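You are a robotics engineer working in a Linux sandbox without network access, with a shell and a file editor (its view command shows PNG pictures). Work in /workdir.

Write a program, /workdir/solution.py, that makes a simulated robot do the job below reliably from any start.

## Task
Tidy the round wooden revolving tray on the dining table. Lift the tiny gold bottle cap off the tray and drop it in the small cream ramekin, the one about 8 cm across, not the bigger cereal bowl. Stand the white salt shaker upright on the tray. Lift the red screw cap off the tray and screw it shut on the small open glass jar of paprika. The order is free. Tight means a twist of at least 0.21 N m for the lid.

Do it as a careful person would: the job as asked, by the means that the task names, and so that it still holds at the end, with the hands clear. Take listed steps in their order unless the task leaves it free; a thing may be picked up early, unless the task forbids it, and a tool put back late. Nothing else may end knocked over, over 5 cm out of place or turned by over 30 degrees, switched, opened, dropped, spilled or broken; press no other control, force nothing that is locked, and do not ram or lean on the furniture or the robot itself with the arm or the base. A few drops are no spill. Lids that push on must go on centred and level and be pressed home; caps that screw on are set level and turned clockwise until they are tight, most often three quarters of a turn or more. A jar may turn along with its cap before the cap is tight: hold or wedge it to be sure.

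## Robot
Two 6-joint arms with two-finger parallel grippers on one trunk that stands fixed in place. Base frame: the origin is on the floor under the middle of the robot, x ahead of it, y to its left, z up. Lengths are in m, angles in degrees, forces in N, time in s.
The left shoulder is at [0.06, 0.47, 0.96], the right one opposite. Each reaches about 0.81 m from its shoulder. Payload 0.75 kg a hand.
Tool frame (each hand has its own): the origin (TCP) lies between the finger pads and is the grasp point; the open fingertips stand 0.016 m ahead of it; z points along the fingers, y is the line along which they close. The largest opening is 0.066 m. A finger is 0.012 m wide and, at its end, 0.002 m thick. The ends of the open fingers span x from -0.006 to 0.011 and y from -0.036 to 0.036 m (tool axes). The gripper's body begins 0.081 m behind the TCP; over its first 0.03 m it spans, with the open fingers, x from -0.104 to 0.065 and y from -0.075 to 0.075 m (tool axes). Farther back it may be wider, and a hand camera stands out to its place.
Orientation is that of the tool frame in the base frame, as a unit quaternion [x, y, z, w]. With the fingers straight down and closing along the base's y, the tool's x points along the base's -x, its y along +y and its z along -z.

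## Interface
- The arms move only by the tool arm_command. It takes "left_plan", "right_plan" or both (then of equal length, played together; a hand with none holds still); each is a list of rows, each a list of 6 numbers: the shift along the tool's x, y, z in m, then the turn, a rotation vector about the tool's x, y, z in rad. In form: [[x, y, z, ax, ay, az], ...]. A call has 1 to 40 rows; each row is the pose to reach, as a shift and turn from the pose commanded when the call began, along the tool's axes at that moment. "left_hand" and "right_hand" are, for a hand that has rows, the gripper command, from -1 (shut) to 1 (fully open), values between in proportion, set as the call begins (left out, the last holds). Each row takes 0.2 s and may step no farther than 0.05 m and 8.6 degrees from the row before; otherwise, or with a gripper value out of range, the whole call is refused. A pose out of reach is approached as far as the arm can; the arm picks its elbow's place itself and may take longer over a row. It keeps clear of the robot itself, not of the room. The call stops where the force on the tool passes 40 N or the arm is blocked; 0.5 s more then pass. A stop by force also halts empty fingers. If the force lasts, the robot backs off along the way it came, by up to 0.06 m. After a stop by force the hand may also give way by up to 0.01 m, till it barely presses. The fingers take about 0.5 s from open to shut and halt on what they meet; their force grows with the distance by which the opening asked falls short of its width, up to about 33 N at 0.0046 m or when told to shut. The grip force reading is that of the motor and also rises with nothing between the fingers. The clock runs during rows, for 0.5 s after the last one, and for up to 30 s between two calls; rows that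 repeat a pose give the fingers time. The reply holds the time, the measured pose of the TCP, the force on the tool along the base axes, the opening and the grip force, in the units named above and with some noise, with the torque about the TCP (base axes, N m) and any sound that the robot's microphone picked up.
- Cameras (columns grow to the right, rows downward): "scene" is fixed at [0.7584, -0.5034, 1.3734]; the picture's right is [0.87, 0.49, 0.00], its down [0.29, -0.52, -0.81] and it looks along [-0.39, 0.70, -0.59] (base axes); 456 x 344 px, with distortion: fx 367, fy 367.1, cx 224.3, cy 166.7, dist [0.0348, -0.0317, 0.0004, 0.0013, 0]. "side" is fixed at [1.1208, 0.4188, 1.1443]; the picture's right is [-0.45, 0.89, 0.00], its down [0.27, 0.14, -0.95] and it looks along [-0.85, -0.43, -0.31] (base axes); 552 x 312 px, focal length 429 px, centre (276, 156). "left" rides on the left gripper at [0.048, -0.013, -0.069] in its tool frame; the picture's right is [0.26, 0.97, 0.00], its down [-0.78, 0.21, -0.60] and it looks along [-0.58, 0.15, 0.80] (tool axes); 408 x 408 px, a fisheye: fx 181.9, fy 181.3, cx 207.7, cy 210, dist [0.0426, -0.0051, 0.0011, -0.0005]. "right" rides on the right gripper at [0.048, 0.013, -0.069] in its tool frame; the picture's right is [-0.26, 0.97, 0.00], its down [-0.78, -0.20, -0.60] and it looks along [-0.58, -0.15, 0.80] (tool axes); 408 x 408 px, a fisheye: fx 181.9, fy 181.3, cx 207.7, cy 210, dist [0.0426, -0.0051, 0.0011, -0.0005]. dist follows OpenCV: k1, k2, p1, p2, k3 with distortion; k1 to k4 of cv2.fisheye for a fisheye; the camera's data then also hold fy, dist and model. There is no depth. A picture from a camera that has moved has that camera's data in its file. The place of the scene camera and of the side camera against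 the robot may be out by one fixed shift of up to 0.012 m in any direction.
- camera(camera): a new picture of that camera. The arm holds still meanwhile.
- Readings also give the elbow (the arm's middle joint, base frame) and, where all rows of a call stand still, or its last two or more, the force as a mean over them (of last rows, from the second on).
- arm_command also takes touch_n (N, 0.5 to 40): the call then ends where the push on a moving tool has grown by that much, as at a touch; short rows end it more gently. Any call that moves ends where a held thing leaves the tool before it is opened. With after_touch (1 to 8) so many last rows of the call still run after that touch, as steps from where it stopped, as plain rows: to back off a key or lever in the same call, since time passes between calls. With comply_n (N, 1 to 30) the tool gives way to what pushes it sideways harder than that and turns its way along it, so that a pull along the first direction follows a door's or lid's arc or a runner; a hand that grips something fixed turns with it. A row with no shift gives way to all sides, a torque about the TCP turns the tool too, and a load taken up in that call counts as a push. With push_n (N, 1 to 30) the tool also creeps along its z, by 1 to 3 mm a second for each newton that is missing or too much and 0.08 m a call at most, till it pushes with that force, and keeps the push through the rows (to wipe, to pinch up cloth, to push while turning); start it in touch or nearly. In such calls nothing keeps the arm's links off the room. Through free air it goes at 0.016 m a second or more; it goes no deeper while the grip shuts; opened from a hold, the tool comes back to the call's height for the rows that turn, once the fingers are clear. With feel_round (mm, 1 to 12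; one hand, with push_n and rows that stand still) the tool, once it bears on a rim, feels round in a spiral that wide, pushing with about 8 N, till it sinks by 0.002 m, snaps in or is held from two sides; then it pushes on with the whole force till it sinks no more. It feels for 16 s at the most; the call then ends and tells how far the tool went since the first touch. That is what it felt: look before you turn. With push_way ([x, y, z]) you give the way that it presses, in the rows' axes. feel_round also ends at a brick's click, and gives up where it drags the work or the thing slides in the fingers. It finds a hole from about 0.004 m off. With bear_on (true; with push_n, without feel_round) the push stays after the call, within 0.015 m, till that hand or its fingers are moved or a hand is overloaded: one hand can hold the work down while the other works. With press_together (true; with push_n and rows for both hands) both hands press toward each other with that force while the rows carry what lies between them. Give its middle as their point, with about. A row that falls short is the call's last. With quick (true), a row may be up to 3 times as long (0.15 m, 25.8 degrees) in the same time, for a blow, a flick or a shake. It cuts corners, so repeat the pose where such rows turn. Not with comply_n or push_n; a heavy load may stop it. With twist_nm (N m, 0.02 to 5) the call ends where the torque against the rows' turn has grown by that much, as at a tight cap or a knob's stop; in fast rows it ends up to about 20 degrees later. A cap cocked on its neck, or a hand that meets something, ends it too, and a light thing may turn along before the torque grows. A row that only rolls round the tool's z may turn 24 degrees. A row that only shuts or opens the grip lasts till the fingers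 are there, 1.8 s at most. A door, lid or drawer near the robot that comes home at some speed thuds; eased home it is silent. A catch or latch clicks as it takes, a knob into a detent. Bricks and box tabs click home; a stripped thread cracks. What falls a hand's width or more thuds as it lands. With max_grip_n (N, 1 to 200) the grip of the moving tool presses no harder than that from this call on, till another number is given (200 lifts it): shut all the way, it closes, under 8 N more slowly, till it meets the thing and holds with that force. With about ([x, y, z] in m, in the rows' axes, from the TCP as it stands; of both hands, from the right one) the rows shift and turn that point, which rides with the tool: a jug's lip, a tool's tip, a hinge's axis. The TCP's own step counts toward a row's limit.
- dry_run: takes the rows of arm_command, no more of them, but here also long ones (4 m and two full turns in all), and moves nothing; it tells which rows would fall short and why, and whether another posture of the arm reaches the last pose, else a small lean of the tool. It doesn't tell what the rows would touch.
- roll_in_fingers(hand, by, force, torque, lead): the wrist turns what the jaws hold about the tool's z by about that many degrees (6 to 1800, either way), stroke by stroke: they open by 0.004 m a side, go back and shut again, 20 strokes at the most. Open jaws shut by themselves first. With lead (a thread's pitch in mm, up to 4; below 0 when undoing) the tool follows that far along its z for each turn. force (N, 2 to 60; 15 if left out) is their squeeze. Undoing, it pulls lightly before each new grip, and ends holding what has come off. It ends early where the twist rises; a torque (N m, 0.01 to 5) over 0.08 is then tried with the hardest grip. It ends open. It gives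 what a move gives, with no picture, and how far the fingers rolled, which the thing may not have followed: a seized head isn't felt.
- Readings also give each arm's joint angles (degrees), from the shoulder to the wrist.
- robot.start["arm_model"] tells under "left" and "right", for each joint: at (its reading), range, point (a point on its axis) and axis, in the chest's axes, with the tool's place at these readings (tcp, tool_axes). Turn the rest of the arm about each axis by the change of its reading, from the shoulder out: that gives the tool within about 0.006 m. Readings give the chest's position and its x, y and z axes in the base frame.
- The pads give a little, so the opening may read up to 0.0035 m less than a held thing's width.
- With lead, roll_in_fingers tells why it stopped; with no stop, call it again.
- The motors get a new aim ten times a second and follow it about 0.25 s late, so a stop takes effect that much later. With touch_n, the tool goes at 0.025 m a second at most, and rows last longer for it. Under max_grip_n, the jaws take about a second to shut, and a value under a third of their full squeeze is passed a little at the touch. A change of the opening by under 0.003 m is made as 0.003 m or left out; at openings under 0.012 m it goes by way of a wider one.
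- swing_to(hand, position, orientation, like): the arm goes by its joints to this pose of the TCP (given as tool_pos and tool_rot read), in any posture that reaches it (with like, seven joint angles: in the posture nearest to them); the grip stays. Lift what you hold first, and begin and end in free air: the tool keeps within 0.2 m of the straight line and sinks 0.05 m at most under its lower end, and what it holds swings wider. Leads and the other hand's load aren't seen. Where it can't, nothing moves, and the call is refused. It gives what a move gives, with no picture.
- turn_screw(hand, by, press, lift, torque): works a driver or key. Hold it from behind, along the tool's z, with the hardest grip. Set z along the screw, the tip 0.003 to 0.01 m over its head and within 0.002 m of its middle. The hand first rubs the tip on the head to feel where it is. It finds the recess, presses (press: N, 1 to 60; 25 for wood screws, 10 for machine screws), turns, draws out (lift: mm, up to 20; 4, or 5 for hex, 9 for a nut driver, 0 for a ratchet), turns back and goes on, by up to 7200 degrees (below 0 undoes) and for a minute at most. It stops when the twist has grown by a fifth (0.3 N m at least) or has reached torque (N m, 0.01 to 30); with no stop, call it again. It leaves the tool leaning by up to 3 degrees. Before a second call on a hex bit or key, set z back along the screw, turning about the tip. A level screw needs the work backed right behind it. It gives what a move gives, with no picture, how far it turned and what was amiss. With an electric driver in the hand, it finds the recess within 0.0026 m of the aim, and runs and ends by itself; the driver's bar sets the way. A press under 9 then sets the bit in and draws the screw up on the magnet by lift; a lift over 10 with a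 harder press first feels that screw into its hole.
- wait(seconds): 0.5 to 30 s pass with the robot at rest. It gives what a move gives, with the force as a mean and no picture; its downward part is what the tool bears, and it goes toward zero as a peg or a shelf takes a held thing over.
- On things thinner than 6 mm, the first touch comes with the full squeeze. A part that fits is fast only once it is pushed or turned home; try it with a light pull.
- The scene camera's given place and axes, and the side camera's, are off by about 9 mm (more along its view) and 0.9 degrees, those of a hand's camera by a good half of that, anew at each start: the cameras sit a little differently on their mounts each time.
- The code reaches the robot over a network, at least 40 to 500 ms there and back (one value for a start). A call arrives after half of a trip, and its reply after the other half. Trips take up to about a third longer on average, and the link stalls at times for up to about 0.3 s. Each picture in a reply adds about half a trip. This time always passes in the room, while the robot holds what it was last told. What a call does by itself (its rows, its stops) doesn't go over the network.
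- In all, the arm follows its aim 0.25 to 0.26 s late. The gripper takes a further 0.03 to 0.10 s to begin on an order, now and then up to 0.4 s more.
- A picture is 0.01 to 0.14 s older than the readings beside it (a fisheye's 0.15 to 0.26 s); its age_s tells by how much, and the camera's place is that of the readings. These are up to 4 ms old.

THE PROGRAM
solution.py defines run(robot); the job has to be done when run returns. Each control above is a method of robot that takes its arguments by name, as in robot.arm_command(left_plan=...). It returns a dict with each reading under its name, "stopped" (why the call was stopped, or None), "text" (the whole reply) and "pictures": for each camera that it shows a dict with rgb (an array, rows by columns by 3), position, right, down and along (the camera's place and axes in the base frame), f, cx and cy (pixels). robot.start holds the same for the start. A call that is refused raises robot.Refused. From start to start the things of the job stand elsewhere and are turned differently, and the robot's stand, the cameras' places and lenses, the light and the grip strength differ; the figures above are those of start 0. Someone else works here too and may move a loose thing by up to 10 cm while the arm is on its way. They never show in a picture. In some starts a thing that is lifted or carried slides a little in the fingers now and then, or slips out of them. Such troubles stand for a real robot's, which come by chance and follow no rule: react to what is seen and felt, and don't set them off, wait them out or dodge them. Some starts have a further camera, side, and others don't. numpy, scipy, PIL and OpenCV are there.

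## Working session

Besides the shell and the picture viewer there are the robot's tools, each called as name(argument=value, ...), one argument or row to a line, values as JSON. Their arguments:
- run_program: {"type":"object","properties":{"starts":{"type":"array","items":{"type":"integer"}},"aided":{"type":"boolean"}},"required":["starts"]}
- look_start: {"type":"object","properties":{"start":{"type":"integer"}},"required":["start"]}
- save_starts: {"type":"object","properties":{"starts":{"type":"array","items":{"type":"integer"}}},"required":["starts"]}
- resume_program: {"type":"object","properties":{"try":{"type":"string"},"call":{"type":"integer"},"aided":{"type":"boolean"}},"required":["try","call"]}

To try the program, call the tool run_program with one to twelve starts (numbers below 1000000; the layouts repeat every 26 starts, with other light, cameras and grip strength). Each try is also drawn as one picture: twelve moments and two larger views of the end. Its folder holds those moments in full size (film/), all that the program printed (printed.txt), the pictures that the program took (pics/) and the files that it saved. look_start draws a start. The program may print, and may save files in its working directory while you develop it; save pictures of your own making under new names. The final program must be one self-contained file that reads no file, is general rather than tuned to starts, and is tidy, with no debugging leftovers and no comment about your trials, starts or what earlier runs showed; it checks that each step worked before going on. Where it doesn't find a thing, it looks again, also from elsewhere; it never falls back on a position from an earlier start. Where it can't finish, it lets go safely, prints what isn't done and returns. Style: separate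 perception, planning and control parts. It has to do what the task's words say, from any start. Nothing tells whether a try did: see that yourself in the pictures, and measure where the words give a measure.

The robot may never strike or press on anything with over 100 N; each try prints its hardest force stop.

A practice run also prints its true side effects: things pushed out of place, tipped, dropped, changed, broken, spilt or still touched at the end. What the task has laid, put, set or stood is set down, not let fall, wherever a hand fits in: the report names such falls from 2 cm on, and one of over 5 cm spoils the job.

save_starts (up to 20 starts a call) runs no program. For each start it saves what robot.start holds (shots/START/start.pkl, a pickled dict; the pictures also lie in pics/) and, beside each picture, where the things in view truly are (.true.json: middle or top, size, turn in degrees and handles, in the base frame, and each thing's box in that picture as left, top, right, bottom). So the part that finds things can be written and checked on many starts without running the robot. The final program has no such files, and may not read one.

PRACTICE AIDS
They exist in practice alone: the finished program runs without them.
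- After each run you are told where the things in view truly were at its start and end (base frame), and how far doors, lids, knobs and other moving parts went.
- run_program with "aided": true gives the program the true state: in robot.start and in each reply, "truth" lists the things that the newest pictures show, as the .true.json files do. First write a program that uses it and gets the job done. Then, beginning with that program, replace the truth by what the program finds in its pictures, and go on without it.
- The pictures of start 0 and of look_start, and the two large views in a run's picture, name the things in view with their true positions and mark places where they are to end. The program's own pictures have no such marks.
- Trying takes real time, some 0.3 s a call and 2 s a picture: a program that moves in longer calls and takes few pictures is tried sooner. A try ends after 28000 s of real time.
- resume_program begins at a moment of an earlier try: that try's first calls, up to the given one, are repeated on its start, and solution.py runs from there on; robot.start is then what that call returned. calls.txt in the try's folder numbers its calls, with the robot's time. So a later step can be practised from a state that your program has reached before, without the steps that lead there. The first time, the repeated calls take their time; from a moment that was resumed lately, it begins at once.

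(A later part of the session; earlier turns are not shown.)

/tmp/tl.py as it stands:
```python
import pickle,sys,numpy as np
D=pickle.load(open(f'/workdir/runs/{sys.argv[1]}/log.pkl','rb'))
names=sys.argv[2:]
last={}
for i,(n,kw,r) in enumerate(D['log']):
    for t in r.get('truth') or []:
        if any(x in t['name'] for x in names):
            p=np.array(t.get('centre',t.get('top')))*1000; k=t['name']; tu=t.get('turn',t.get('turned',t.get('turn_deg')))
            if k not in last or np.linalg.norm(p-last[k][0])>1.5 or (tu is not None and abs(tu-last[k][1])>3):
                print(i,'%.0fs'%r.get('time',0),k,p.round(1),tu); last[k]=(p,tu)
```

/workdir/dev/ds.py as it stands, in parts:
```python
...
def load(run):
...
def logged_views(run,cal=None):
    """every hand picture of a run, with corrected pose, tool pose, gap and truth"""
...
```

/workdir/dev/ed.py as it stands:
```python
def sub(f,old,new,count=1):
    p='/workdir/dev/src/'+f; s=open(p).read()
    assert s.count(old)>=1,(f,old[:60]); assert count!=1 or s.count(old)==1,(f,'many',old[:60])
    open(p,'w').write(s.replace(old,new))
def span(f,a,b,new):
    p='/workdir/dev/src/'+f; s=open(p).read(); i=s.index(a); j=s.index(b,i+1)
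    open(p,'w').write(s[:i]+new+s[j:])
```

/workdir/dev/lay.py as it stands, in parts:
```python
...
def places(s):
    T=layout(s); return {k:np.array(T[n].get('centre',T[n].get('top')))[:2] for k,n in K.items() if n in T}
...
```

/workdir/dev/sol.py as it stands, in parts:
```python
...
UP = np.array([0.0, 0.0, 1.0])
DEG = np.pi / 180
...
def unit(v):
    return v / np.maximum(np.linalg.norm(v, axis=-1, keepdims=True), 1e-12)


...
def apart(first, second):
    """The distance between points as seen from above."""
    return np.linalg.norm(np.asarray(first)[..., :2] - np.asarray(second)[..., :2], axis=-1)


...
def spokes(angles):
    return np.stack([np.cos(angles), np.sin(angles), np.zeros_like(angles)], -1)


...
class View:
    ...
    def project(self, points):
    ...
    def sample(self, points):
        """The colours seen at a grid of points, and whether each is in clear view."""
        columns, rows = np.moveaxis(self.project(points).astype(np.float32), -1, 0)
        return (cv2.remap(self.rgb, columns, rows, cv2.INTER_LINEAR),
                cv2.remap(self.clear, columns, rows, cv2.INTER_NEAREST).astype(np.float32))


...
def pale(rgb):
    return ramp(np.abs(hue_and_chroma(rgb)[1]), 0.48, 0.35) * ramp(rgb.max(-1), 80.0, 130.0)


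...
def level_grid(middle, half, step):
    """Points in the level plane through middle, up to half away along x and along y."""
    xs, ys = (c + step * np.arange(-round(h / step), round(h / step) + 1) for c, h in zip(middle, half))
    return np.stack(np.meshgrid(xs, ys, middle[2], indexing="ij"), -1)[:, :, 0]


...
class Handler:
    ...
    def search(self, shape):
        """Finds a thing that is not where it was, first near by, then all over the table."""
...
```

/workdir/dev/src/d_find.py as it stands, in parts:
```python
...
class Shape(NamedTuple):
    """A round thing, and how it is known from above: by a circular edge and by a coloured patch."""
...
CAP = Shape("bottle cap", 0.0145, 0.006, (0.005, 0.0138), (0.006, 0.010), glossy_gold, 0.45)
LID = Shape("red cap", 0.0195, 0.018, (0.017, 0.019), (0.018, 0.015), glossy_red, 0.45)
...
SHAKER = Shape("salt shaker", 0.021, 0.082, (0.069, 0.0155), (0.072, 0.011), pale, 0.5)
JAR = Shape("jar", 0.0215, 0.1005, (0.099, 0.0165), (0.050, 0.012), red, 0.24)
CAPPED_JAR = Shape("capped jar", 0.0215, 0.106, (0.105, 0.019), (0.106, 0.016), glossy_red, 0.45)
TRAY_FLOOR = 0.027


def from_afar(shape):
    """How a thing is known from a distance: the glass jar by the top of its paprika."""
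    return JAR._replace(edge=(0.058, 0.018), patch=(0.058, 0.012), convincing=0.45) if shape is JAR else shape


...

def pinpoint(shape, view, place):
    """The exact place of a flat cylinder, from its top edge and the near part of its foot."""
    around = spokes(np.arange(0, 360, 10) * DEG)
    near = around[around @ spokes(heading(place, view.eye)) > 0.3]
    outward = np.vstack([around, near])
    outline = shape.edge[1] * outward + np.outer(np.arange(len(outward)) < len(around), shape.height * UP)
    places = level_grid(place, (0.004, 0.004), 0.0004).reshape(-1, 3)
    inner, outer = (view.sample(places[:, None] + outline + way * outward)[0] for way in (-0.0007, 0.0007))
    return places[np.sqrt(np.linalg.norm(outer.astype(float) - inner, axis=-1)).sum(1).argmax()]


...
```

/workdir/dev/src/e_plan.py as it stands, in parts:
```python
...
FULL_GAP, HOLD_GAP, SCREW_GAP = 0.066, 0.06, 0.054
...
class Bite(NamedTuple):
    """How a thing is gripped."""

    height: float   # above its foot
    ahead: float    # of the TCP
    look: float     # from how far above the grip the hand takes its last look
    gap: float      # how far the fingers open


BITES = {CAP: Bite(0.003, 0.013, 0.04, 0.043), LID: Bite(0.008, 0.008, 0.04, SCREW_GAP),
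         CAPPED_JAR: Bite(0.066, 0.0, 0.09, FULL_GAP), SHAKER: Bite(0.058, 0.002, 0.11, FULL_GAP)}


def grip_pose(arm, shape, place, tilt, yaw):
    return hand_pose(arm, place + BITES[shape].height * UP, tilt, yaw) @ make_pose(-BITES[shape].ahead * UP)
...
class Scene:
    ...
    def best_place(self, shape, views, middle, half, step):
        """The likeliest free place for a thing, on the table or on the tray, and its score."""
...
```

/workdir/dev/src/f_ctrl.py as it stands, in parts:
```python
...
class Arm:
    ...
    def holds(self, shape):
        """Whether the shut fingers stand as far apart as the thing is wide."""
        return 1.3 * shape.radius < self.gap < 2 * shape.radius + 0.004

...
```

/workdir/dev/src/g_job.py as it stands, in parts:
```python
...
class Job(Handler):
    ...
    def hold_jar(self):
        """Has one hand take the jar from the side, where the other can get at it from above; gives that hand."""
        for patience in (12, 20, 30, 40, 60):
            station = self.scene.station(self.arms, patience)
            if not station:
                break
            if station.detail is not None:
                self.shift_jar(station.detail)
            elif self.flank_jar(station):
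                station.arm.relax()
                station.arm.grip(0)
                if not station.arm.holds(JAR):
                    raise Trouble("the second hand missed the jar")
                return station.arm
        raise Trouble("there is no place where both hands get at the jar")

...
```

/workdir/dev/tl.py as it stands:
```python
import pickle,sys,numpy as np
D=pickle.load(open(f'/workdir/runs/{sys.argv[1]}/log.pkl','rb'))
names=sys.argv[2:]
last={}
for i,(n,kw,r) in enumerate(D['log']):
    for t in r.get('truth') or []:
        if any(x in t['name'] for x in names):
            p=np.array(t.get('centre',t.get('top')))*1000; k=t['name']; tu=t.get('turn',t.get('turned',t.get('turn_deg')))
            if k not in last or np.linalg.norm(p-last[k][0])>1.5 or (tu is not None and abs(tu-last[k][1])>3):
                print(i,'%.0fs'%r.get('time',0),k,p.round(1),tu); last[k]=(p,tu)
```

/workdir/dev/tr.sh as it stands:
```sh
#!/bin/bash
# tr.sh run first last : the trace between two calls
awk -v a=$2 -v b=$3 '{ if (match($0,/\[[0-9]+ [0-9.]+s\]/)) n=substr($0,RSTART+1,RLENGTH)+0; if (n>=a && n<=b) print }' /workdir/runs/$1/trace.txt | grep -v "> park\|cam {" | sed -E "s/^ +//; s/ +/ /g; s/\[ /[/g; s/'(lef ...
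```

```bash
cd /workdir/dev; ./tr.sh 034_start166 228 262 150; python3 tl.py 034_start166 shaker; echo; ./tr.sh 034_start173 140 172 120 | grep -v "arm[0-9]"; python3 tl.py 034_start173 "bottle cap"; echo; ./tr.sh 034_start171 222 242 130;  python3 tl.py 034_start171 shaker
```

```text
= best_place(salt shaker) -> ([545. -72. 0.] 0.786) err [3. -4.]
= approach -> Choice(63 right t51 y-40)
> straddle_tall(right salt shaker P[543.4 -72. 59.3])
[229 365.5s] arm6 r p[511.4 -71. 113.4] t51 y-42 l0 F[3 5 5] T-0.11 g65.5 
[231 367.5s] arm4 r p[520.4 -71.3 91.2] t51 y-41 l-0 F[-12 -15 5] T-0.06 g65.5 
[233 369.3s] arm3 r p[532.4 -70.5 76.2] t51 y-41 l0 F[-14 -16 5] T-0.02 g65.5 
[235 371.2s] arm3 r p[539.2 -72.2 64.9] t51 y-40 l-0 F[-12 -13 6] T-0.13 g65.5 
[236 372.6s] arm3 r p[542.8 -72.2 58.2] t51 y-40 l-0 F[-13 -15 6] T0.04 g65.5 
[237 373.9s] arm2 {h: -1.0} r p[543.8 -71.5 58.4] t51 y-40 l-0 F[-12 -15 6] T0.00 g30.0 
= pick -> Choice(63 right t51 y-40)
= fetch -> Choice(63 right t51 y-40)
> set_down(right [423.1 165.3 27. ])
[238 375.5s] arm4 r p[543.4 -71.6 77. ] t51 y-40 l-0 F[12 16 -10] T0.06 g30.0 
[239 378.5s] arm7 r p[519.3 3.8 120.2] t51 y-28 l0 F[0 1 -1] T-0.05 g0.0 STOP stopped in row 7 (right hand): the held thing left the tool; the command
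TROUBLE in set_down(right [423.1 165.3 27. ]): a move was stopped (stopped in row 7 (right hand): the held thing left the tool; the commanded pose is 
> let_go()
[240 379.4s] arm1 r p[519.3 2.9 119.7] t51 y-28 l-0 F[-1 -3 -9] T0.01 g0.0 
[241 381.0s] arm2 {h: 1.0} r p[519.4 3.4 121.2] t51 y-28 l0 F[4 4 -8] T0.05 g66.0 
[242 382.7s] arm5 r p[490.2 -6.2 189.3] t53 y-29 l2 F[14 19 -4] T0.07 g66.0 
[243 386.9s] arm17 r p[320.2 -465.6 335.2] t2 y-0 l1 F[13 2 6] T0.03 g66.0 
[244 388.2s] arm3 r p[309.8 -473.3 332.7] t1 y1 l1 F[10 1 4] T0.04 g66.0 
> stand_shaker()
> look_round(tray)
[245 391.2s] arm11 l p[442.9 201.6 195.8] t-1 y-0 l-0 F[-14 10 -4] T-0.03 g65.8 
[246 392.6s] arm3 l p[444.3 200.9 194.5] t-1 y-0 l0 F[14 -9 1] T0.00 g65.8 
= best_place(tray) -> ([443. 200. 0.] 0.455) err [3. 2.]
= look_round -> True
> fetch(salt shaker 72)
> search(salt shaker)
> look_round(salt shaker)
[248 395.3s] arm7 l p[516.5 14.5 194.3] t29 y-0 l-0 F[-18 18 -2] T-0.03 g65.8 
[249 396.7s] arm3 l p[518. 4.9 197.6] t31 y-0 l0 F[-17 18 -2] T0.07 g65.8 
= best_place(salt shaker) -> ([540.3 17.8 0. ] 0.508) err [-51.7 3.8]
= look_round -> True
> pick(salt shaker)
> approach(salt shaker)
[251 399.3s] arm3 l p[538.8 21.7 184.9] t27 y-0 l-0 F[-22 18 -5] T-0.06 g65.8 
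[252 400.7s] arm3 l p[538.8 18.9 167.5] t27 y0 l0 F[3 -2 6] T0.03 g65.8 
= best_place(salt shaker) -> ([543.3 21.8 0. ] 0.557) err [-48.7 7.8]
= approach -> Choice(27 left t27 y-0)
> straddle_tall(left salt shaker P[542.6 22.4 59.8])
[254 403.0s] arm5 l p[529.8 35.8 108.1] t26 y-0 l-0 F[20 -19 -4] T-0.04 g65.8 
[256 404.7s] arm3 l p[534.3 30.5 99. ] t27 y-0 l-0 F[-16 15 3] T0.05 g65.8 
[258 406.7s] arm4 l p[538.4 26.1 78.4] t27 y-0 l-0 F[-16 16 3] T0.03 g65.8 
[260 408.2s] arm2 {h: 1.0} l p[538.5 25.8 78.5] t27 y-0 l-0 F[-15 14 4] T-0.01 g65.8 
[261 410.2s] arm6 l p[526.2 37.2 135.7] t27 y-0 l-0 F[20 -18 -4] T0.08 g65.8 
TROUBLE in straddle_tall(left salt shaker P[542.6 22.4 59.8]): the salt shaker is no longer before the fingers
> let_go()
[262 414.4s] arm17 l p[320.9 465.1 338.1] t3 y0 l-0 F[13 -2 5] T0.00 g65.8 
0 0s salt shaker [542. -68. 791.] None
227 363s pepper shaker [902.  87. 791.] None
238 376s salt shaker [541. -68. 810.] None
239 378s salt shaker [592.  14. 768.] None

[141 203.9s] swi {'hand': 'right'} r p[508.4 -209.4 248.1] t42 y-1 l-5 F[13 10 -2] T0.03 g66.0 
[142 206.0s] swi {'hand': 'right'} r p[314. -469.4 324.4] t-1 y-0 l-0 F[11 1 5] T-0.07 g66.0 
> restore_jar()
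> stands(capped jar [287.3 183.5 0. ] 0.030)
> look_round(capped jar)
= best_place(capped jar) -> ([285.3 184.5 0. ] 0.804) err [-3.7 -3.5]
= look_round -> True
= stands -> True
> drop_cap()
> fetch(bottle cap 42)
> pick(bottle cap)
> approach(bottle cap)
= best_place(bottle cap) -> ([616. -69. 27.] 0.798) err [-1. -4.]
TROUBLE in approach(bottle cap): no hand gets at the bottle cap
> let_go()
> drop_cap()
> fetch(bottle cap 42)
> search(bottle cap)
> look_round(bottle cap)
= best_place(bottle cap) -> ([614. -68. 27.] 0.754) err [-3. -3.]
= look_round -> True
> pick(bottle cap)
> approach(bottle cap)
= best_place(bottle cap) -> ([615. -69. 27.] 0.795) err [-2. -4.]
TROUBLE in approach(bottle cap): no hand gets at the bottle cap
> let_go()
> drop_cap()
> fetch(bottle cap 42)
> search(bottle cap)
> look_round(bottle cap)
= best_place(bottle cap) -> ([614. -68. 27.] 0.738) err [-3. -3.]
= look_round -> True
> pick(bottle cap)
> approach(bottle cap)
= best_place(bottle cap) -> ([617. -68. 27.] 0.810) err [0. -3.]
TROUBLE in approach(bottle cap): no hand gets at the bottle cap
> let_go()
> drop_cap()
> fetch(bottle cap 42)
> search(bottle cap)
> look_round(bottle cap)
= best_place(bottle cap) -> ([615. -68. 27.] 0.741) err [-2. -3.]
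= look_round -> True
> turn_tray(-1.571)
0 0s bottle cap [615. -65. 780.] None
51 90s bottle cap [617. -65. 780.] None
184 293s bottle cap [620. -64. 780.] None
186 298s bottle cap [483.   1. 780.] None
205 322s bottle cap [484.  -1. 780.] None
210 327s bottle cap [482.  -5. 780.] None
211 329s bottle cap [482.  -5. 806.] None
212 331s bottle cap [478.  62. 818.] None
213 335s bottle cap [348. 351. 817.] None
214 336s bottle cap [346. 354. 842.] None
216 338s bottle cap [346. 355. 807.] None
217 339s bottle cap [347. 354. 792.] None
218 340s bottle cap [346. 354. 781.] None
219 342s bottle cap [341. 359. 759.] None

= best_place(ramekin) -> ([311. 324. 0.] 0.593) err [4. 0.]
= look_round -> True
= cap_shows_in([311. 324. 0.]) -> True
= cap_in_ramekin -> True
> turn_tray_back()
> stand_shaker()
> look_round(tray)
[224 302.7s] arm8 l p[469.1 172. 195.4] t-1 y0 l0 F[-18 13 -4] T0.04 g65.9 
= best_place(tray) -> ([468. 178. 0.] 0.381) err [6. 4.]
= look_round -> True
> fetch(salt shaker 72)
> pick(salt shaker)
> approach(salt shaker)
[226 305.8s] arm8 l p[589.3 15.4 165.3] t39 y-0 l0 F[-22 19 -2] T-0.04 g65.9 
= best_place(salt shaker) -> ([593. 7. 0.] 0.838) err [8. -4.]
= approach -> Choice(41 left t39 y0)
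> straddle_tall(left salt shaker P[592. 7.8 59.6])
[228 307.7s] arm5 l p[571.2 25.5 99. ] t37 y-0 l0 F[22 -19 -5] T0.04 g65.9 
[230 308.9s] arm3 l p[579. 18. 97.7] t39 y0 l-0 F[-12 11 3] T-0.07 g65.9 
[232 310.4s] arm4 l p[586.5 14.5 77.8] t39 y1 l0 F[-22 21 3] T0.08 g65.9 
[234 311.7s] arm3 l p[588.3 9.5 65.4] t39 y0 l-0 F[-22 19 4] T0.05 g65.9 
[235 312.9s] arm3 l p[592. 8.3 59.7] t39 y1 l0 F[-23 19 3] T0.07 g65.9 
[236 314.2s] arm2 {h: -1.0} l p[592.6 7.8 59.7] t39 y1 l0 F[-10 7 3] T-0.03 g0.0 
[237 316.0s] arm2 {h: 1.0} l p[592.2 7.4 59.7] t39 y1 l-0 F[-1 0 1] T-0.09 g65.9 
[238 317.8s] arm6 l p[572.5 24.6 112.3] t39 y1 l-0 F[19 -17 -6] T-0.03 g65.9 
TROUBLE in pick(salt shaker): the fingers missed the salt shaker
> let_go()
[239 319.0s] arm3 l p[573.1 24.2 116.1] t39 y1 l-0 F[-2 2 -9] T0.06 g65.9 
[240 323.2s] arm18 l p[319. 464.2 337.4] t3 y0 l-0 F[11 -2 6] T0.06 g65.9 
[241 324.4s] arm3 l p[310.8 469.9 329.5] t0 y0 l-0 F[0 -1 6] T0.04 g65.9 
> stand_shaker()
> look_round(tray)
[242 327.1s] arm11 l p[467.7 179.1 199.4] t-1 y0 l0 F[-17 12 -4] T0.01 g65.9 
0 0s salt shaker [585.  11. 791.] None
188 259s pepper shaker [929.  61. 791.] None
228 308s salt shaker [625. -27. 791.] None
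263 355s salt shaker [624. -30. 804.] None
264 356s salt shaker [594.  11. 853.] None
265 359s salt shaker [441. 143. 839.] None
266 360s salt shaker [442. 143. 833.] None
267 361s salt shaker [441. 142. 830.] None
268 362s salt shaker [443. 143. 829.] None
269 363s salt shaker [444. 143. 827.] None
271 365s salt shaker [443. 142. 819.] None
```

View /workdir/runs/034_start166/film.png

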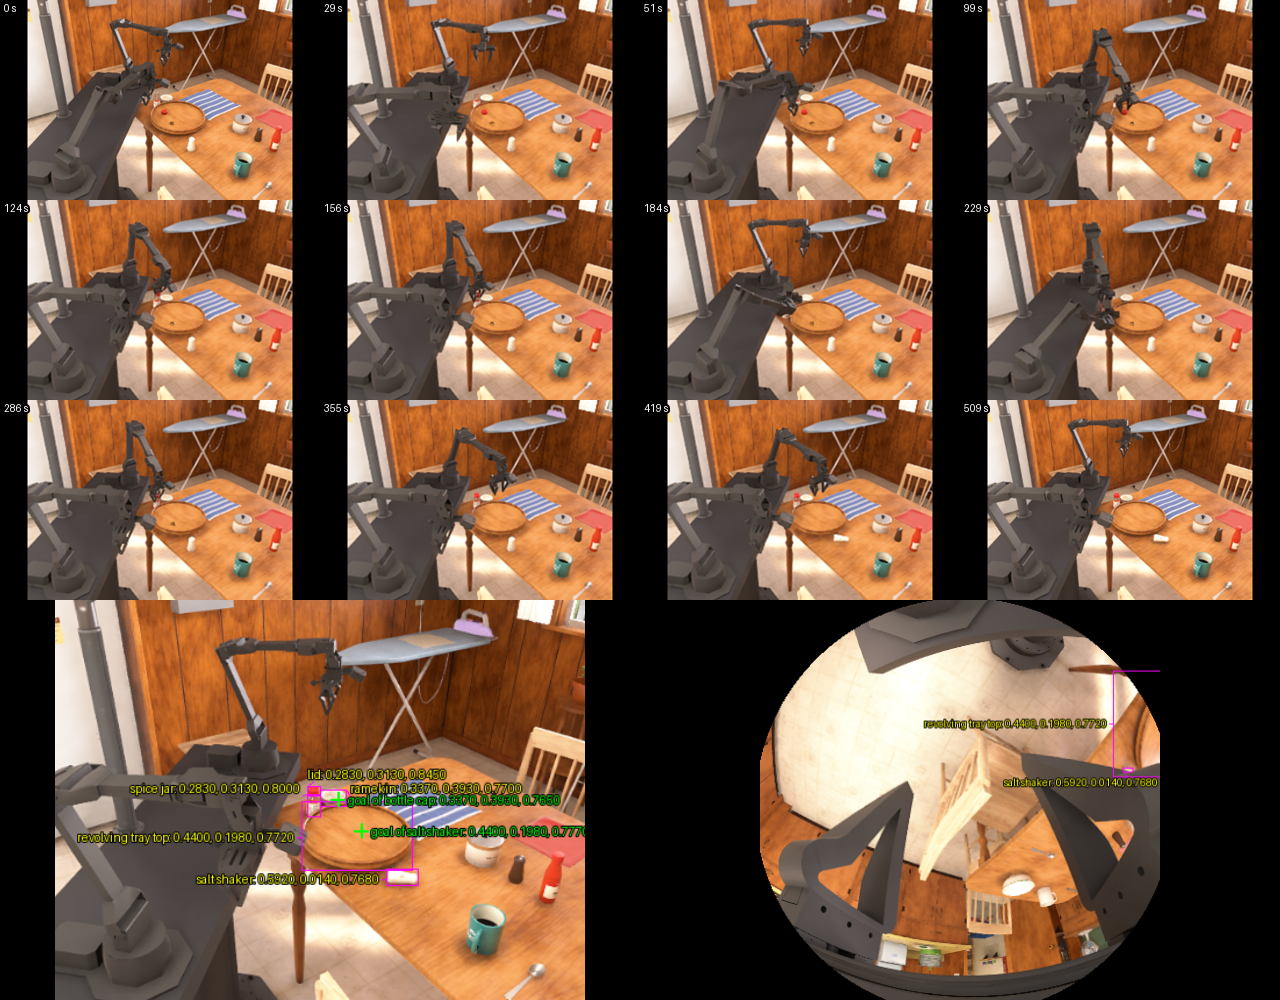

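```bash
cd /workdir/dev; rm -f /tmp/a.png; cat > /tmp/v.py <<'E'
from ds import *
ims=[]
for run,calls in (('034_start166',(228,230,232,234,250,253,255,259)),('034_start171',(227,229,231,233))):
  V=logged_views(run)
  for v in V:
    if v.call in calls:
        t=v.truth['salt shaker']; p=np.array(t['centre'])-(0,0,.75); d=np.linalg.norm(p-v.eye); k=d*24
        if v.call==250: print(t)
        c=v.project(p)*k
        im=cv2.resize(v.rgb,None,fx=k,fy=k,interpolation=cv2.INTER_CUBIC)
        x,y=int(c[0]),int(c[1]); im=cv2.copyMakeBorder(im,180,180,180,180,0)
        ims.append(im[y:y+360,x:x+360])
cv2.imwrite('/tmp/a.png',np.vstack([np.hstack(ims[i:i+4]) for i in (0,4,8)])[...,::-1])
E
PYTHONPATH=/workdir/dev:$PYTHONPATH python3 /tmp/v.py
```

```text
{'name': 'salt shaker', 'centre': [0.592, 0.014, 0.768], 'size': [0.042, 0.042, 0.082], 'yaw': -90.0, 'tilt': 95, 'foot_top_z': [0.735, 0.801]}
```

View /tmp/a.png

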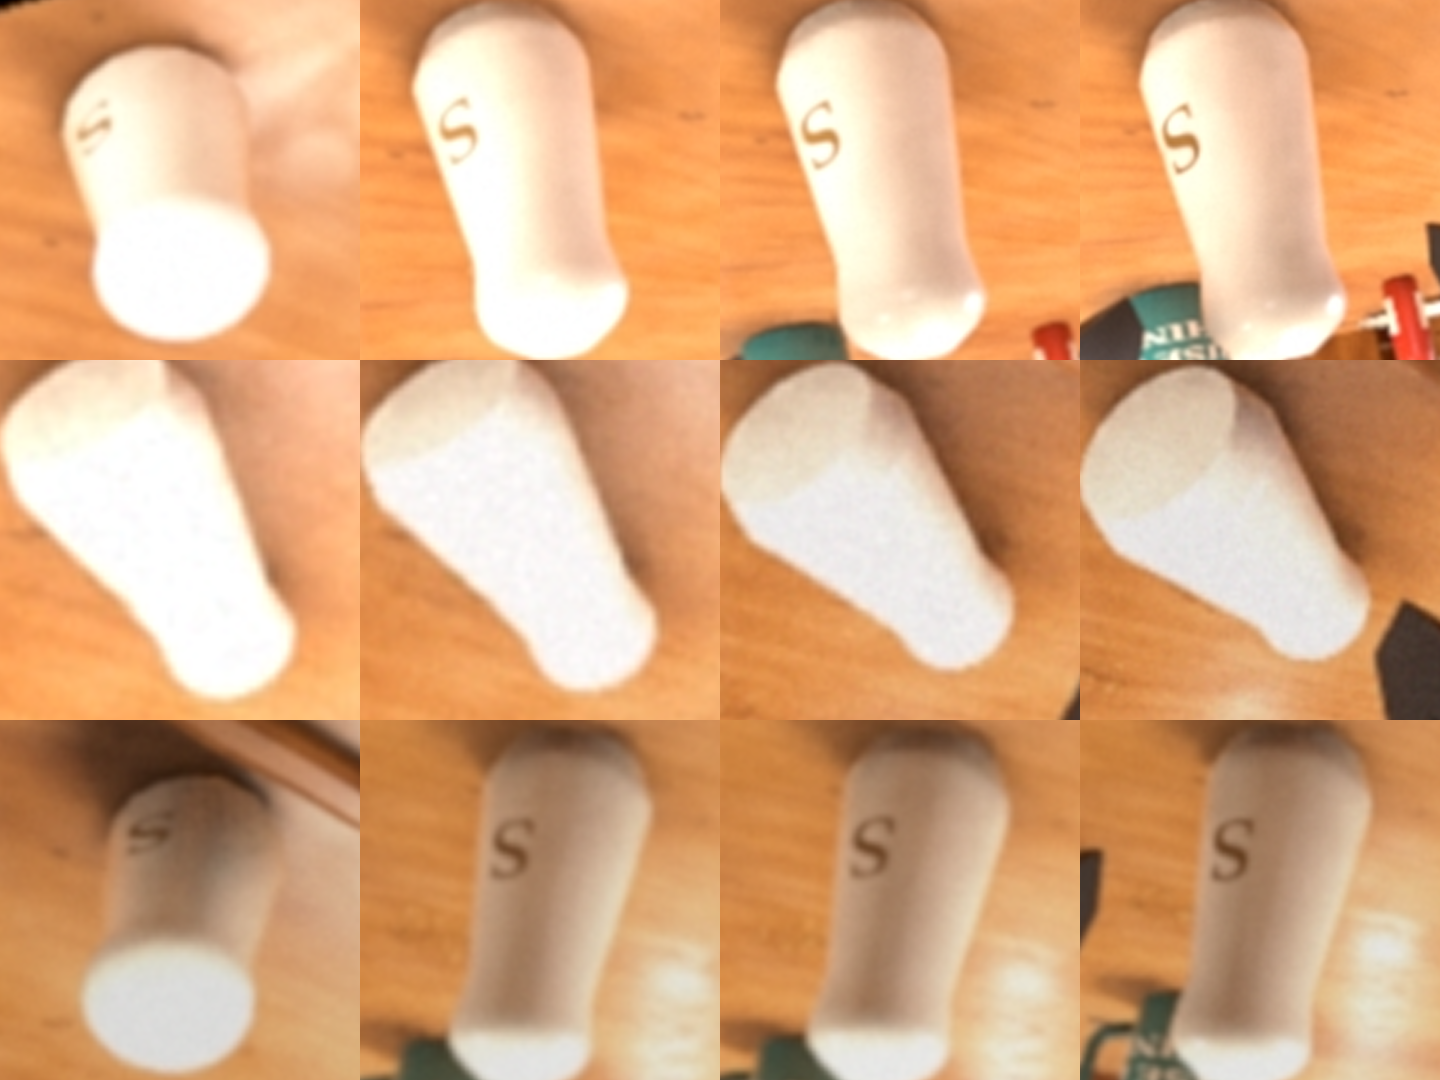

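```bash
cd /workdir/dev; cat > fallen.py <<'E'
from ds import *
import glob,time,sys
PROFILE = np.array([(0.0, 0.018), (0.008, 0.021), (0.058, 0.0145), (0.069, 0.016), (0.077, 0.012), (0.082, 0.0)])
def flanks(view, waist, axis):
    heights=np.arange(0.006,0.073,0.006); radii=np.interp(heights,*PROFILE.T)
    aside=unit(np.cross(axis,waist-view.eye)); beyond=unit(np.cross(waist-view.eye,aside))
    pts=[waist+(h-0.058)*axis+s*r*aside for h,r in zip(heights,radii) for s in (1,-1)]; out=[s*aside for h in heights for s in (1,-1)]
    across=np.cross(aside,axis); across*= -np.sign(across@beyond)
    for a in np.array([-50,-25,0,25,50])*DEG:
        d=np.cos(a)*beyond+np.sin(a)*aside
        pts.append(waist+0.008*axis+0.016*d); out.append(d)
        pts.append(waist-0.058*axis+0.018*(np.cos(a)*across+np.sin(a)*aside)); out.append(-beyond)
    return np.array(pts)-waist,np.array(out)
def fit(view,waists,axis,margin):
    pts,out=flanks(view,waists.mean(0),axis)
    (a,ca),(b,cb)=(view.sample(waists[:,None]+pts+m*out) for m in (-margin,margin))
    d=np.linalg.norm(a.astype(float)-b,axis=-1); clear=ca*cb
    return (clear*d/(d+30)).sum(1)/np.maximum(clear.sum(1),0.7*len(pts)),(pale(a)*clear).sum(1)/np.maximum(clear.sum(1),1),(pale(b)*clear).sum(1)/np.maximum(clear.sum(1),1)
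def lying_axis(h): return unit(spokes(np.array(h))-0.082*UP)
def lying(view,middle,reach):
    grid=level_grid(middle+0.017*UP,(reach,reach),0.004).reshape(-1,3)
    rgb,clear=view.sample(grid[None]); grid=grid[(pale(rgb)*clear)[0]>0.5]
    if not len(grid): return None,0,0
    C=[]
    for h in np.arange(0,360,15)*DEG:
        e,i,o=fit(view,grid,lying_axis(h),0.005); s=e*i*(1-0.5*o); C.append((s.max(),h,grid[s.argmax()]))
    best=(None,0,0)
    for _,h,p in sorted(C,key=lambda c:-c[0])[:6]:
        g=level_grid(p,(0.008,0.008),0.001).reshape(-1,3)
        for hh in h+np.arange(-9,10,3)*DEG:
            e,i,o=fit(view,g,lying_axis(hh),0.0012); s=e*np.sqrt(i)
            if s.max()>best[2]: best=(g[s.argmax()],hh,s.max())
    return best
if __name__=='__main__':
    for run in sys.argv[1:]:
        V=logged_views(run); o=[]
        for v in V[22:]:
            t=v.truth.get('salt shaker')
            if not t: continue
            c=np.array(t['centre'])-(0,0,.75)
            if apart(v.tool[:3,3],c)>0.12 or v.tool[2,3]<0.14: continue
            g=np.r_[c[:2],0.027*(c[2]>0.06)]
            p,h,s=lying(v,g,0.1)
            if t.get('tilt',0)>45: o.append('L%d %.2f h%.0f %s'%(v.call,s,h/DEG,((p-0.017*lying_axis(h)-c)[:2]*1000).round()))
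            else: o.append('%.2f'%s)
        print(run,*o)
E
time python3 fallen.py $(cd ../runs; ls -d 034_* 033_* | grep -v '\.'); python3 - <<'E'
import pickle
s=pickle.load(open('/workdir/shots/0/start.pkl','rb')); print(s['arm_model']['left']['range'])
E
```

```text
033_start118 0.43 0.44
033_start133 0.39 0.30
033_start135 0.47 0.38 0.45 0.46
033_start137 0.47 0.34
033_start138 0.41 0.40 0.56 0.42 0.50
033_start139 0.42 0.45
033_start141 0.32 0.47 0.33
033_start148 0.41 0.43
033_start149 0.29 0.28
033_start150 0.48 0.43
033_start154 0.45 0.43 0.35
033_start155 0.50 0.42
034_start156 0.50 0.38
034_start157 0.36 0.30
034_start158 0.54 0.51 0.35
034_start160 0.57 0.35
034_start162 0.35 0.29
034_start166 0.55 L250 0.78 h6 [ 1. -3.] L253 0.79 h6 [ 0. -2.] L268 0.77 h6 [ 1. -2.] L283 0.79 h6 [ 1. -2.] L296 0.78 h6 [ 1. -3.] L312 0.78 h6 [ 0. -3.]
034_start168 0.56 0.34
034_start169 0.35 0.28
034_start170 0.45 0.46
034_start171 0.39 0.45 0.32 0.31 0.34
034_start172 0.42 0.35
034_start173 0.41 0.40 0.37 0.52 0.46
[[-175.0, 175.0], [-104.0, 70.0], [0.0, 0.0], [2.0, 178.0], [-175.0, 175.0], [-105.0, 126.0], [-175.0, 175.0]]
real	0m44.112s
user	0m39.033s
sys	0m4.797s
```

```bash
cd /workdir/dev; cat > /tmp/v.py <<'E'
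from fallen import *
import re
for run in sorted(r.split('/')[-1] for r in glob.glob('/workdir/runs/03[2-4]_*') if '.' not in r.split('/')[-1]):
    V={v.call:v for v in logged_views(run)}; L=open(f'/workdir/runs/{run}/trace.txt').read().split('\n'); o=[]
    for i,l in enumerate(L):
        if 'straddle_tall' in l and 'salt' in l and '> ' in l and 'TROUBLE' not in l:
            p=np.array(re.search(r'\(\[(.*?)\]',[x for x in L[:i] if 'best_place(salt' in x][-1]).group(1).split(),float)/1000
            calls=[int(re.search(r'\[(\d+) ',x).group(1)) for x in L[i+1:i+7] if ' cam ' in x]
            r=[]
            for c in calls:
                v=V[c]; g=level_grid(p+0.058*UP,(0.005,0.005),0.001).reshape(-1,3); e,ii,oo=fit(v,g,UP,0.0012)
                t=v.truth['salt shaker']; d=apart(t['centre'],p)
                r.append('%.2f%s'%(e.max(),'!%d'%(d*1000) if d>0.018 else ''))
            o.append('t%d '%(np.arccos(-v.tool[2,2])/DEG)+','.join(r))
    print(run[4:],' | '.join(o))
E
PYTHONPATH=/workdir/dev:$PYTHONPATH python3 /tmp/v.py
```

```text
start104 t36 0.64,0.61,0.59
start108 t38 0.62,0.62,0.62 | t38 0.61,0.65,0.68
start109 t38 0.59,0.58,0.60
start116 t39 0.64,0.62,0.61
start117 t0 0.55,0.53,0.53
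start118 t33 0.65,0.65,0.66
start119 t39 0.68,0.68,0.66
start120 t0 0.52,0.55,0.55
start118 t32 0.65,0.66,0.68
start133 t0 0.54,0.55,0.56
start135 t35 0.27!64 | t35 0.72,0.67,0.67
start137 t39 0.65,0.63,0.62
start138 t39 0.23!95 | t39 0.68,0.71,0.69
start139 t35 0.63,0.65,0.63
start141 t27 0.54,0.59,0.62 | t29 0.79,0.80,0.76
start148 t36 0.71,0.69,0.67
start149 t0 0.67,0.65,0.64
start150 t38 0.58,0.57,0.58
start154 t45 0.61,0.56,0.63
start155 t38 0.59,0.63,0.65
start156 t42 0.52,0.51,0.56
start157 t0 0.55,0.54,0.55
start158 t44 0.68,0.68,0.67
start160 t42 0.68,0.69,0.62
start162 t0 0.58,0.57,0.59
start166 t51 0.77,0.76,0.76 | t27 0.33!49,0.33!49,0.34!49 | t26 0.33!47,0.35!47,0.37!47 | t26 0.34!47,0.33!47 | t27 0.36!47,0.35!47,0.35!47 | t26 0.36!48,0.35!48,0.35!48
start168 t45 0.77,0.71,0.66
start169 t0 0.60,0.61,0.62
start170 t36 0.63,0.62,0.68
start171 t38 0.28!46,0.27!46,0.33!46 | t50 0.61,0.62,0.59
start172 t0 0.54,0.54,0.57
start173 t44 0.68,0.70,0.65
```

```bash
cd /workdir/dev; cp -r src src_034; cat > /tmp/e.py <<'E'
from ed import *
# ---- perception
sub('d_find.py','''JAR = Shape("jar"''','''FALLEN_SHAKER = Shape("fallen salt shaker", 0.058, 0.042, (0.018, 0.018), (0.030, 0.010), pale, 0.65)
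JAR = Shape("jar"''')
sub('d_find.py','''TRAY_FLOOR = 0.027
''','''TRAY_FLOOR = 0.027
SHAKER_PROFILE = ((0.0, 0.008, 0.058, 0.069, 0.077), (0.018, 0.021, 0.0145, 0.016, 0.012))    # heights, radii
WAIST, FALLEN_WAIST, FALLEN_DIP = 0.058, 0.017, 5 * DEG    # its waist's height, upright and fallen; its head's dip
''')
sub('d_find.py','''    """How a thing is known from a distance: the glass jar by the top of its paprika."""
    return JAR._replace(edge=(0.058, 0.018), patch=(0.058, 0.012), convincing=0.45) if shape is JAR else shape
''','''    """How a thing is known from a distance: the glass jar by the top of its paprika, the fallen shaker as a blot."""
    return {JAR: JAR._replace(edge=(0.058, 0.018), patch=(0.058, 0.012), convincing=0.45),
            FALLEN_SHAKER: FALLEN_SHAKER._replace(convincing=0.3)}.get(shape, shape)
''')
sub('d_find.py','''def pinpoint(''','''def shaker_fit(view, waists, axis, margin=0.0012):
    """For each place of the salt shaker's waist: how sharply its outline shows, and how pale it is inside."""
    sight, heights = waists.mean(0) - view.eye, np.arange(0.006, 0.073, 0.006)
    aside = unit(np.cross(axis, sight))
    fan = np.outer(np.sin(np.arange(-50, 51, 25) * DEG), aside), np.cos(np.arange(-50, 51, 25) * DEG)[:, None]
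    headward, footward = unit(np.cross(sight, aside)), np.cross(axis, aside) * np.sign(axis @ sight)
    flank = np.outer(heights - WAIST, axis), np.outer(np.interp(heights, *SHAKER_PROFILE), aside)
    head, foot = fan[0] + fan[1] * headward, fan[0] + fan[1] * footward
    outline = np.vstack([flank[0] + flank[1], flank[0] - flank[1], 0.008 * axis + 0.016 * head, 0.018 * foot - WAIST * axis])
    outward = np.vstack([unit(flank[1]), -unit(flank[1]), head, [-headward] * len(foot)])
    (inner, seen), (outer, clear) = (view.sample(waists[:, None] + outline + way * outward) for way in (-margin, margin))
    step, counts = np.linalg.norm(outer.astype(float) - inner, axis=-1), seen * clear
    weights = counts / np.maximum(counts.sum(1, keepdims=True), 0.7 * len(outline))
    return (weights * step / (step + 30)).sum(1), (weights * pale(inner)).sum(1)


def fallen_axis(towards):
    return np.cos(FALLEN_DIP) * spokes(towards) - np.sin(FALLEN_DIP) * UP


def fallen_shaker(view, places):
    """The score, the waist's place and the head's direction of the likeliest fallen salt shaker at about one of places."""
    def best(places, towards, margin):
        sharp, inside = shaker_fit(view, places + FALLEN_WAIST * UP, fallen_axis(towards), margin)
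        scores = sharp * np.sqrt(inside)
        return scores.max(), places[scores.argmax()], towards

    rough = sorted((best(places, towards, 0.005) for towards in np.arange(0, 360, 15) * DEG), key=lambda fit: -fit[0])
    return max((best(level_grid(place, (0.008, 0.008), 0.001).reshape(-1, 3), towards + change, 0.0012)
                for _, place, towards in rough[:6] for change in np.arange(-9, 10, 3) * DEG), key=lambda fit: fit[0])


def pinpoint(''')
# ---- planning
sub('e_plan.py','''    gap: float      # how far the fingers open


BITES = {CAP: Bite(0.003, 0.013, 0.04, 0.043), LID: Bite(0.008, 0.008, 0.04, SCREW_GAP),
         CAPPED_JAR: Bite(0.066, 0.0, 0.09, FULL_GAP), SHAKER: Bite(0.058, 0.002, 0.11, FULL_GAP)}
''','''    gap: float      # how far the fingers open
    width: float    # the most that they can stand apart when they hold it


BITES = {CAP: Bite(0.003, 0.013, 0.04, 0.043, 0.033), LID: Bite(0.008, 0.008, 0.04, SCREW_GAP, 0.043),
         CAPPED_JAR: Bite(0.066, 0.0, 0.09, FULL_GAP, 0.047), SHAKER: Bite(WAIST, 0.002, 0.11, FULL_GAP, 0.046),
         FALLEN_SHAKER: Bite(FALLEN_WAIST, 0.009, 0.07, 0.048, 0.046)}
''')
sub('f_ctrl.py','return 1.3 * shape.radius < self.gap < 2 * shape.radius + 0.004','return 0.58 < self.gap / BITES[shape].width < 1')
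sub('g_job.py','station.arm.holds(JAR)','station.arm.holds(CAPPED_JAR)')
E
PYTHONPATH=/workdir/dev:$PYTHONPATH python3 /tmp/e.py; ./build.sh; cat lay.py | head -30; cat exp3.py
```

```text
import json,glob,numpy as np
def layout(s):
    T={}
    for f in glob.glob(f'/workdir/shots/{s}/**/*.true.json',recursive=True):
        J=json.load(open(f))
        for t in (J if isinstance(J,list) else J.get('things',J)): T[t['name']]=t
    return T
K={'tray':'middle of the revolving tray','cap':'bottle cap','lid':'lid','jar':'spice jar','ram':'ramekin','sh':'salt shaker'}
def places(s):
    T=layout(s); return {k:np.array(T[n].get('centre',T[n].get('top')))[:2] for k,n in K.items() if n in T}
if __name__=='__main__':
    for s in range(26):
        P=places(s); print('%2d'%s,' '.join('%s(%.2f,%5.2f) L%.2f R%.2f|'%(k,*p,np.linalg.norm(p-(.06,.47)),np.linalg.norm(p-(.06,-.47))) for k,p in P.items()))
import sys; sys.path.insert(0,'/workdir/dev')
import sol as S, tracer, numpy as np
from sol import *
def rel(rec):
    t=rec.truth; return ((np.array(t['lid']['centre'])-t['spice jar']['centre'])*1000).round().astype(int), (np.array(t['spice jar']['centre'])*1000).round().astype(int)
def hooked(seat,mouth,tilt,out,depth):
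    f=unit(np.cross(seat[:3,1],UP)); f*=np.sign(-f@seat[:3,0])
    return make_pose(-out*f-depth*UP)@swivel(mouth-0.017*f,tilt*DEG*np.cross(f,UP))@seat
def main(rec):
    job=Job(rec); job.survey(); job.whereabouts(JAR)
    arm=job.fetch(LID,job.scene.lid_transfer,39).arm
    for off in ((0,0),(2.5,0),(-2.5,0),(0,2.5),(0,-2.5),(-2,-2),(2,2)):
        jar,seat=job.aim_at_mouth(arm); o=np.r_[off,0]/1000; seat=make_pose(o)@seat; mouth=jar+JAR.height*UP+o; j0=rel(rec)[1]; note=''
        top=hooked(seat,mouth,18,0.003,0.003)
        job.travel(arm,raised(top,0.022)); arm.creep(raised(top,h) for h in (0.014,0.008,0.004)); arm.lower_to(top); note+=' %s'%rel(rec)[0]
        for leg in ([(18,0.0,0.003),(18,-0.0025,0.0035)],[(14,-0.0025,0.004),(10,-0.0025,0.0045)],[(5,-0.0025,0.005),(0,-0.0025,0.006)]):
            arm.work([hooked(seat,mouth,*a) for a in leg]); note+=' %s'%rel(rec)[0]
        arm.work([hooked(seat,mouth,0,-0.0005,0.008)])
        print(off,'depth %.1f'%(1000*(seat[2,3]-arm.pose[2,3])),rel(rec)[0],'jar',rel(rec)[1]-j0,note)
        arm.relax(); arm.creep(raised(arm.pose,h) for h in (0.005,0.012,0.03))
        if rel(rec)[1][2]>805: return
MODES=('hook','feel')
def run(robot): tracer.traced(S,robot,main)
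```

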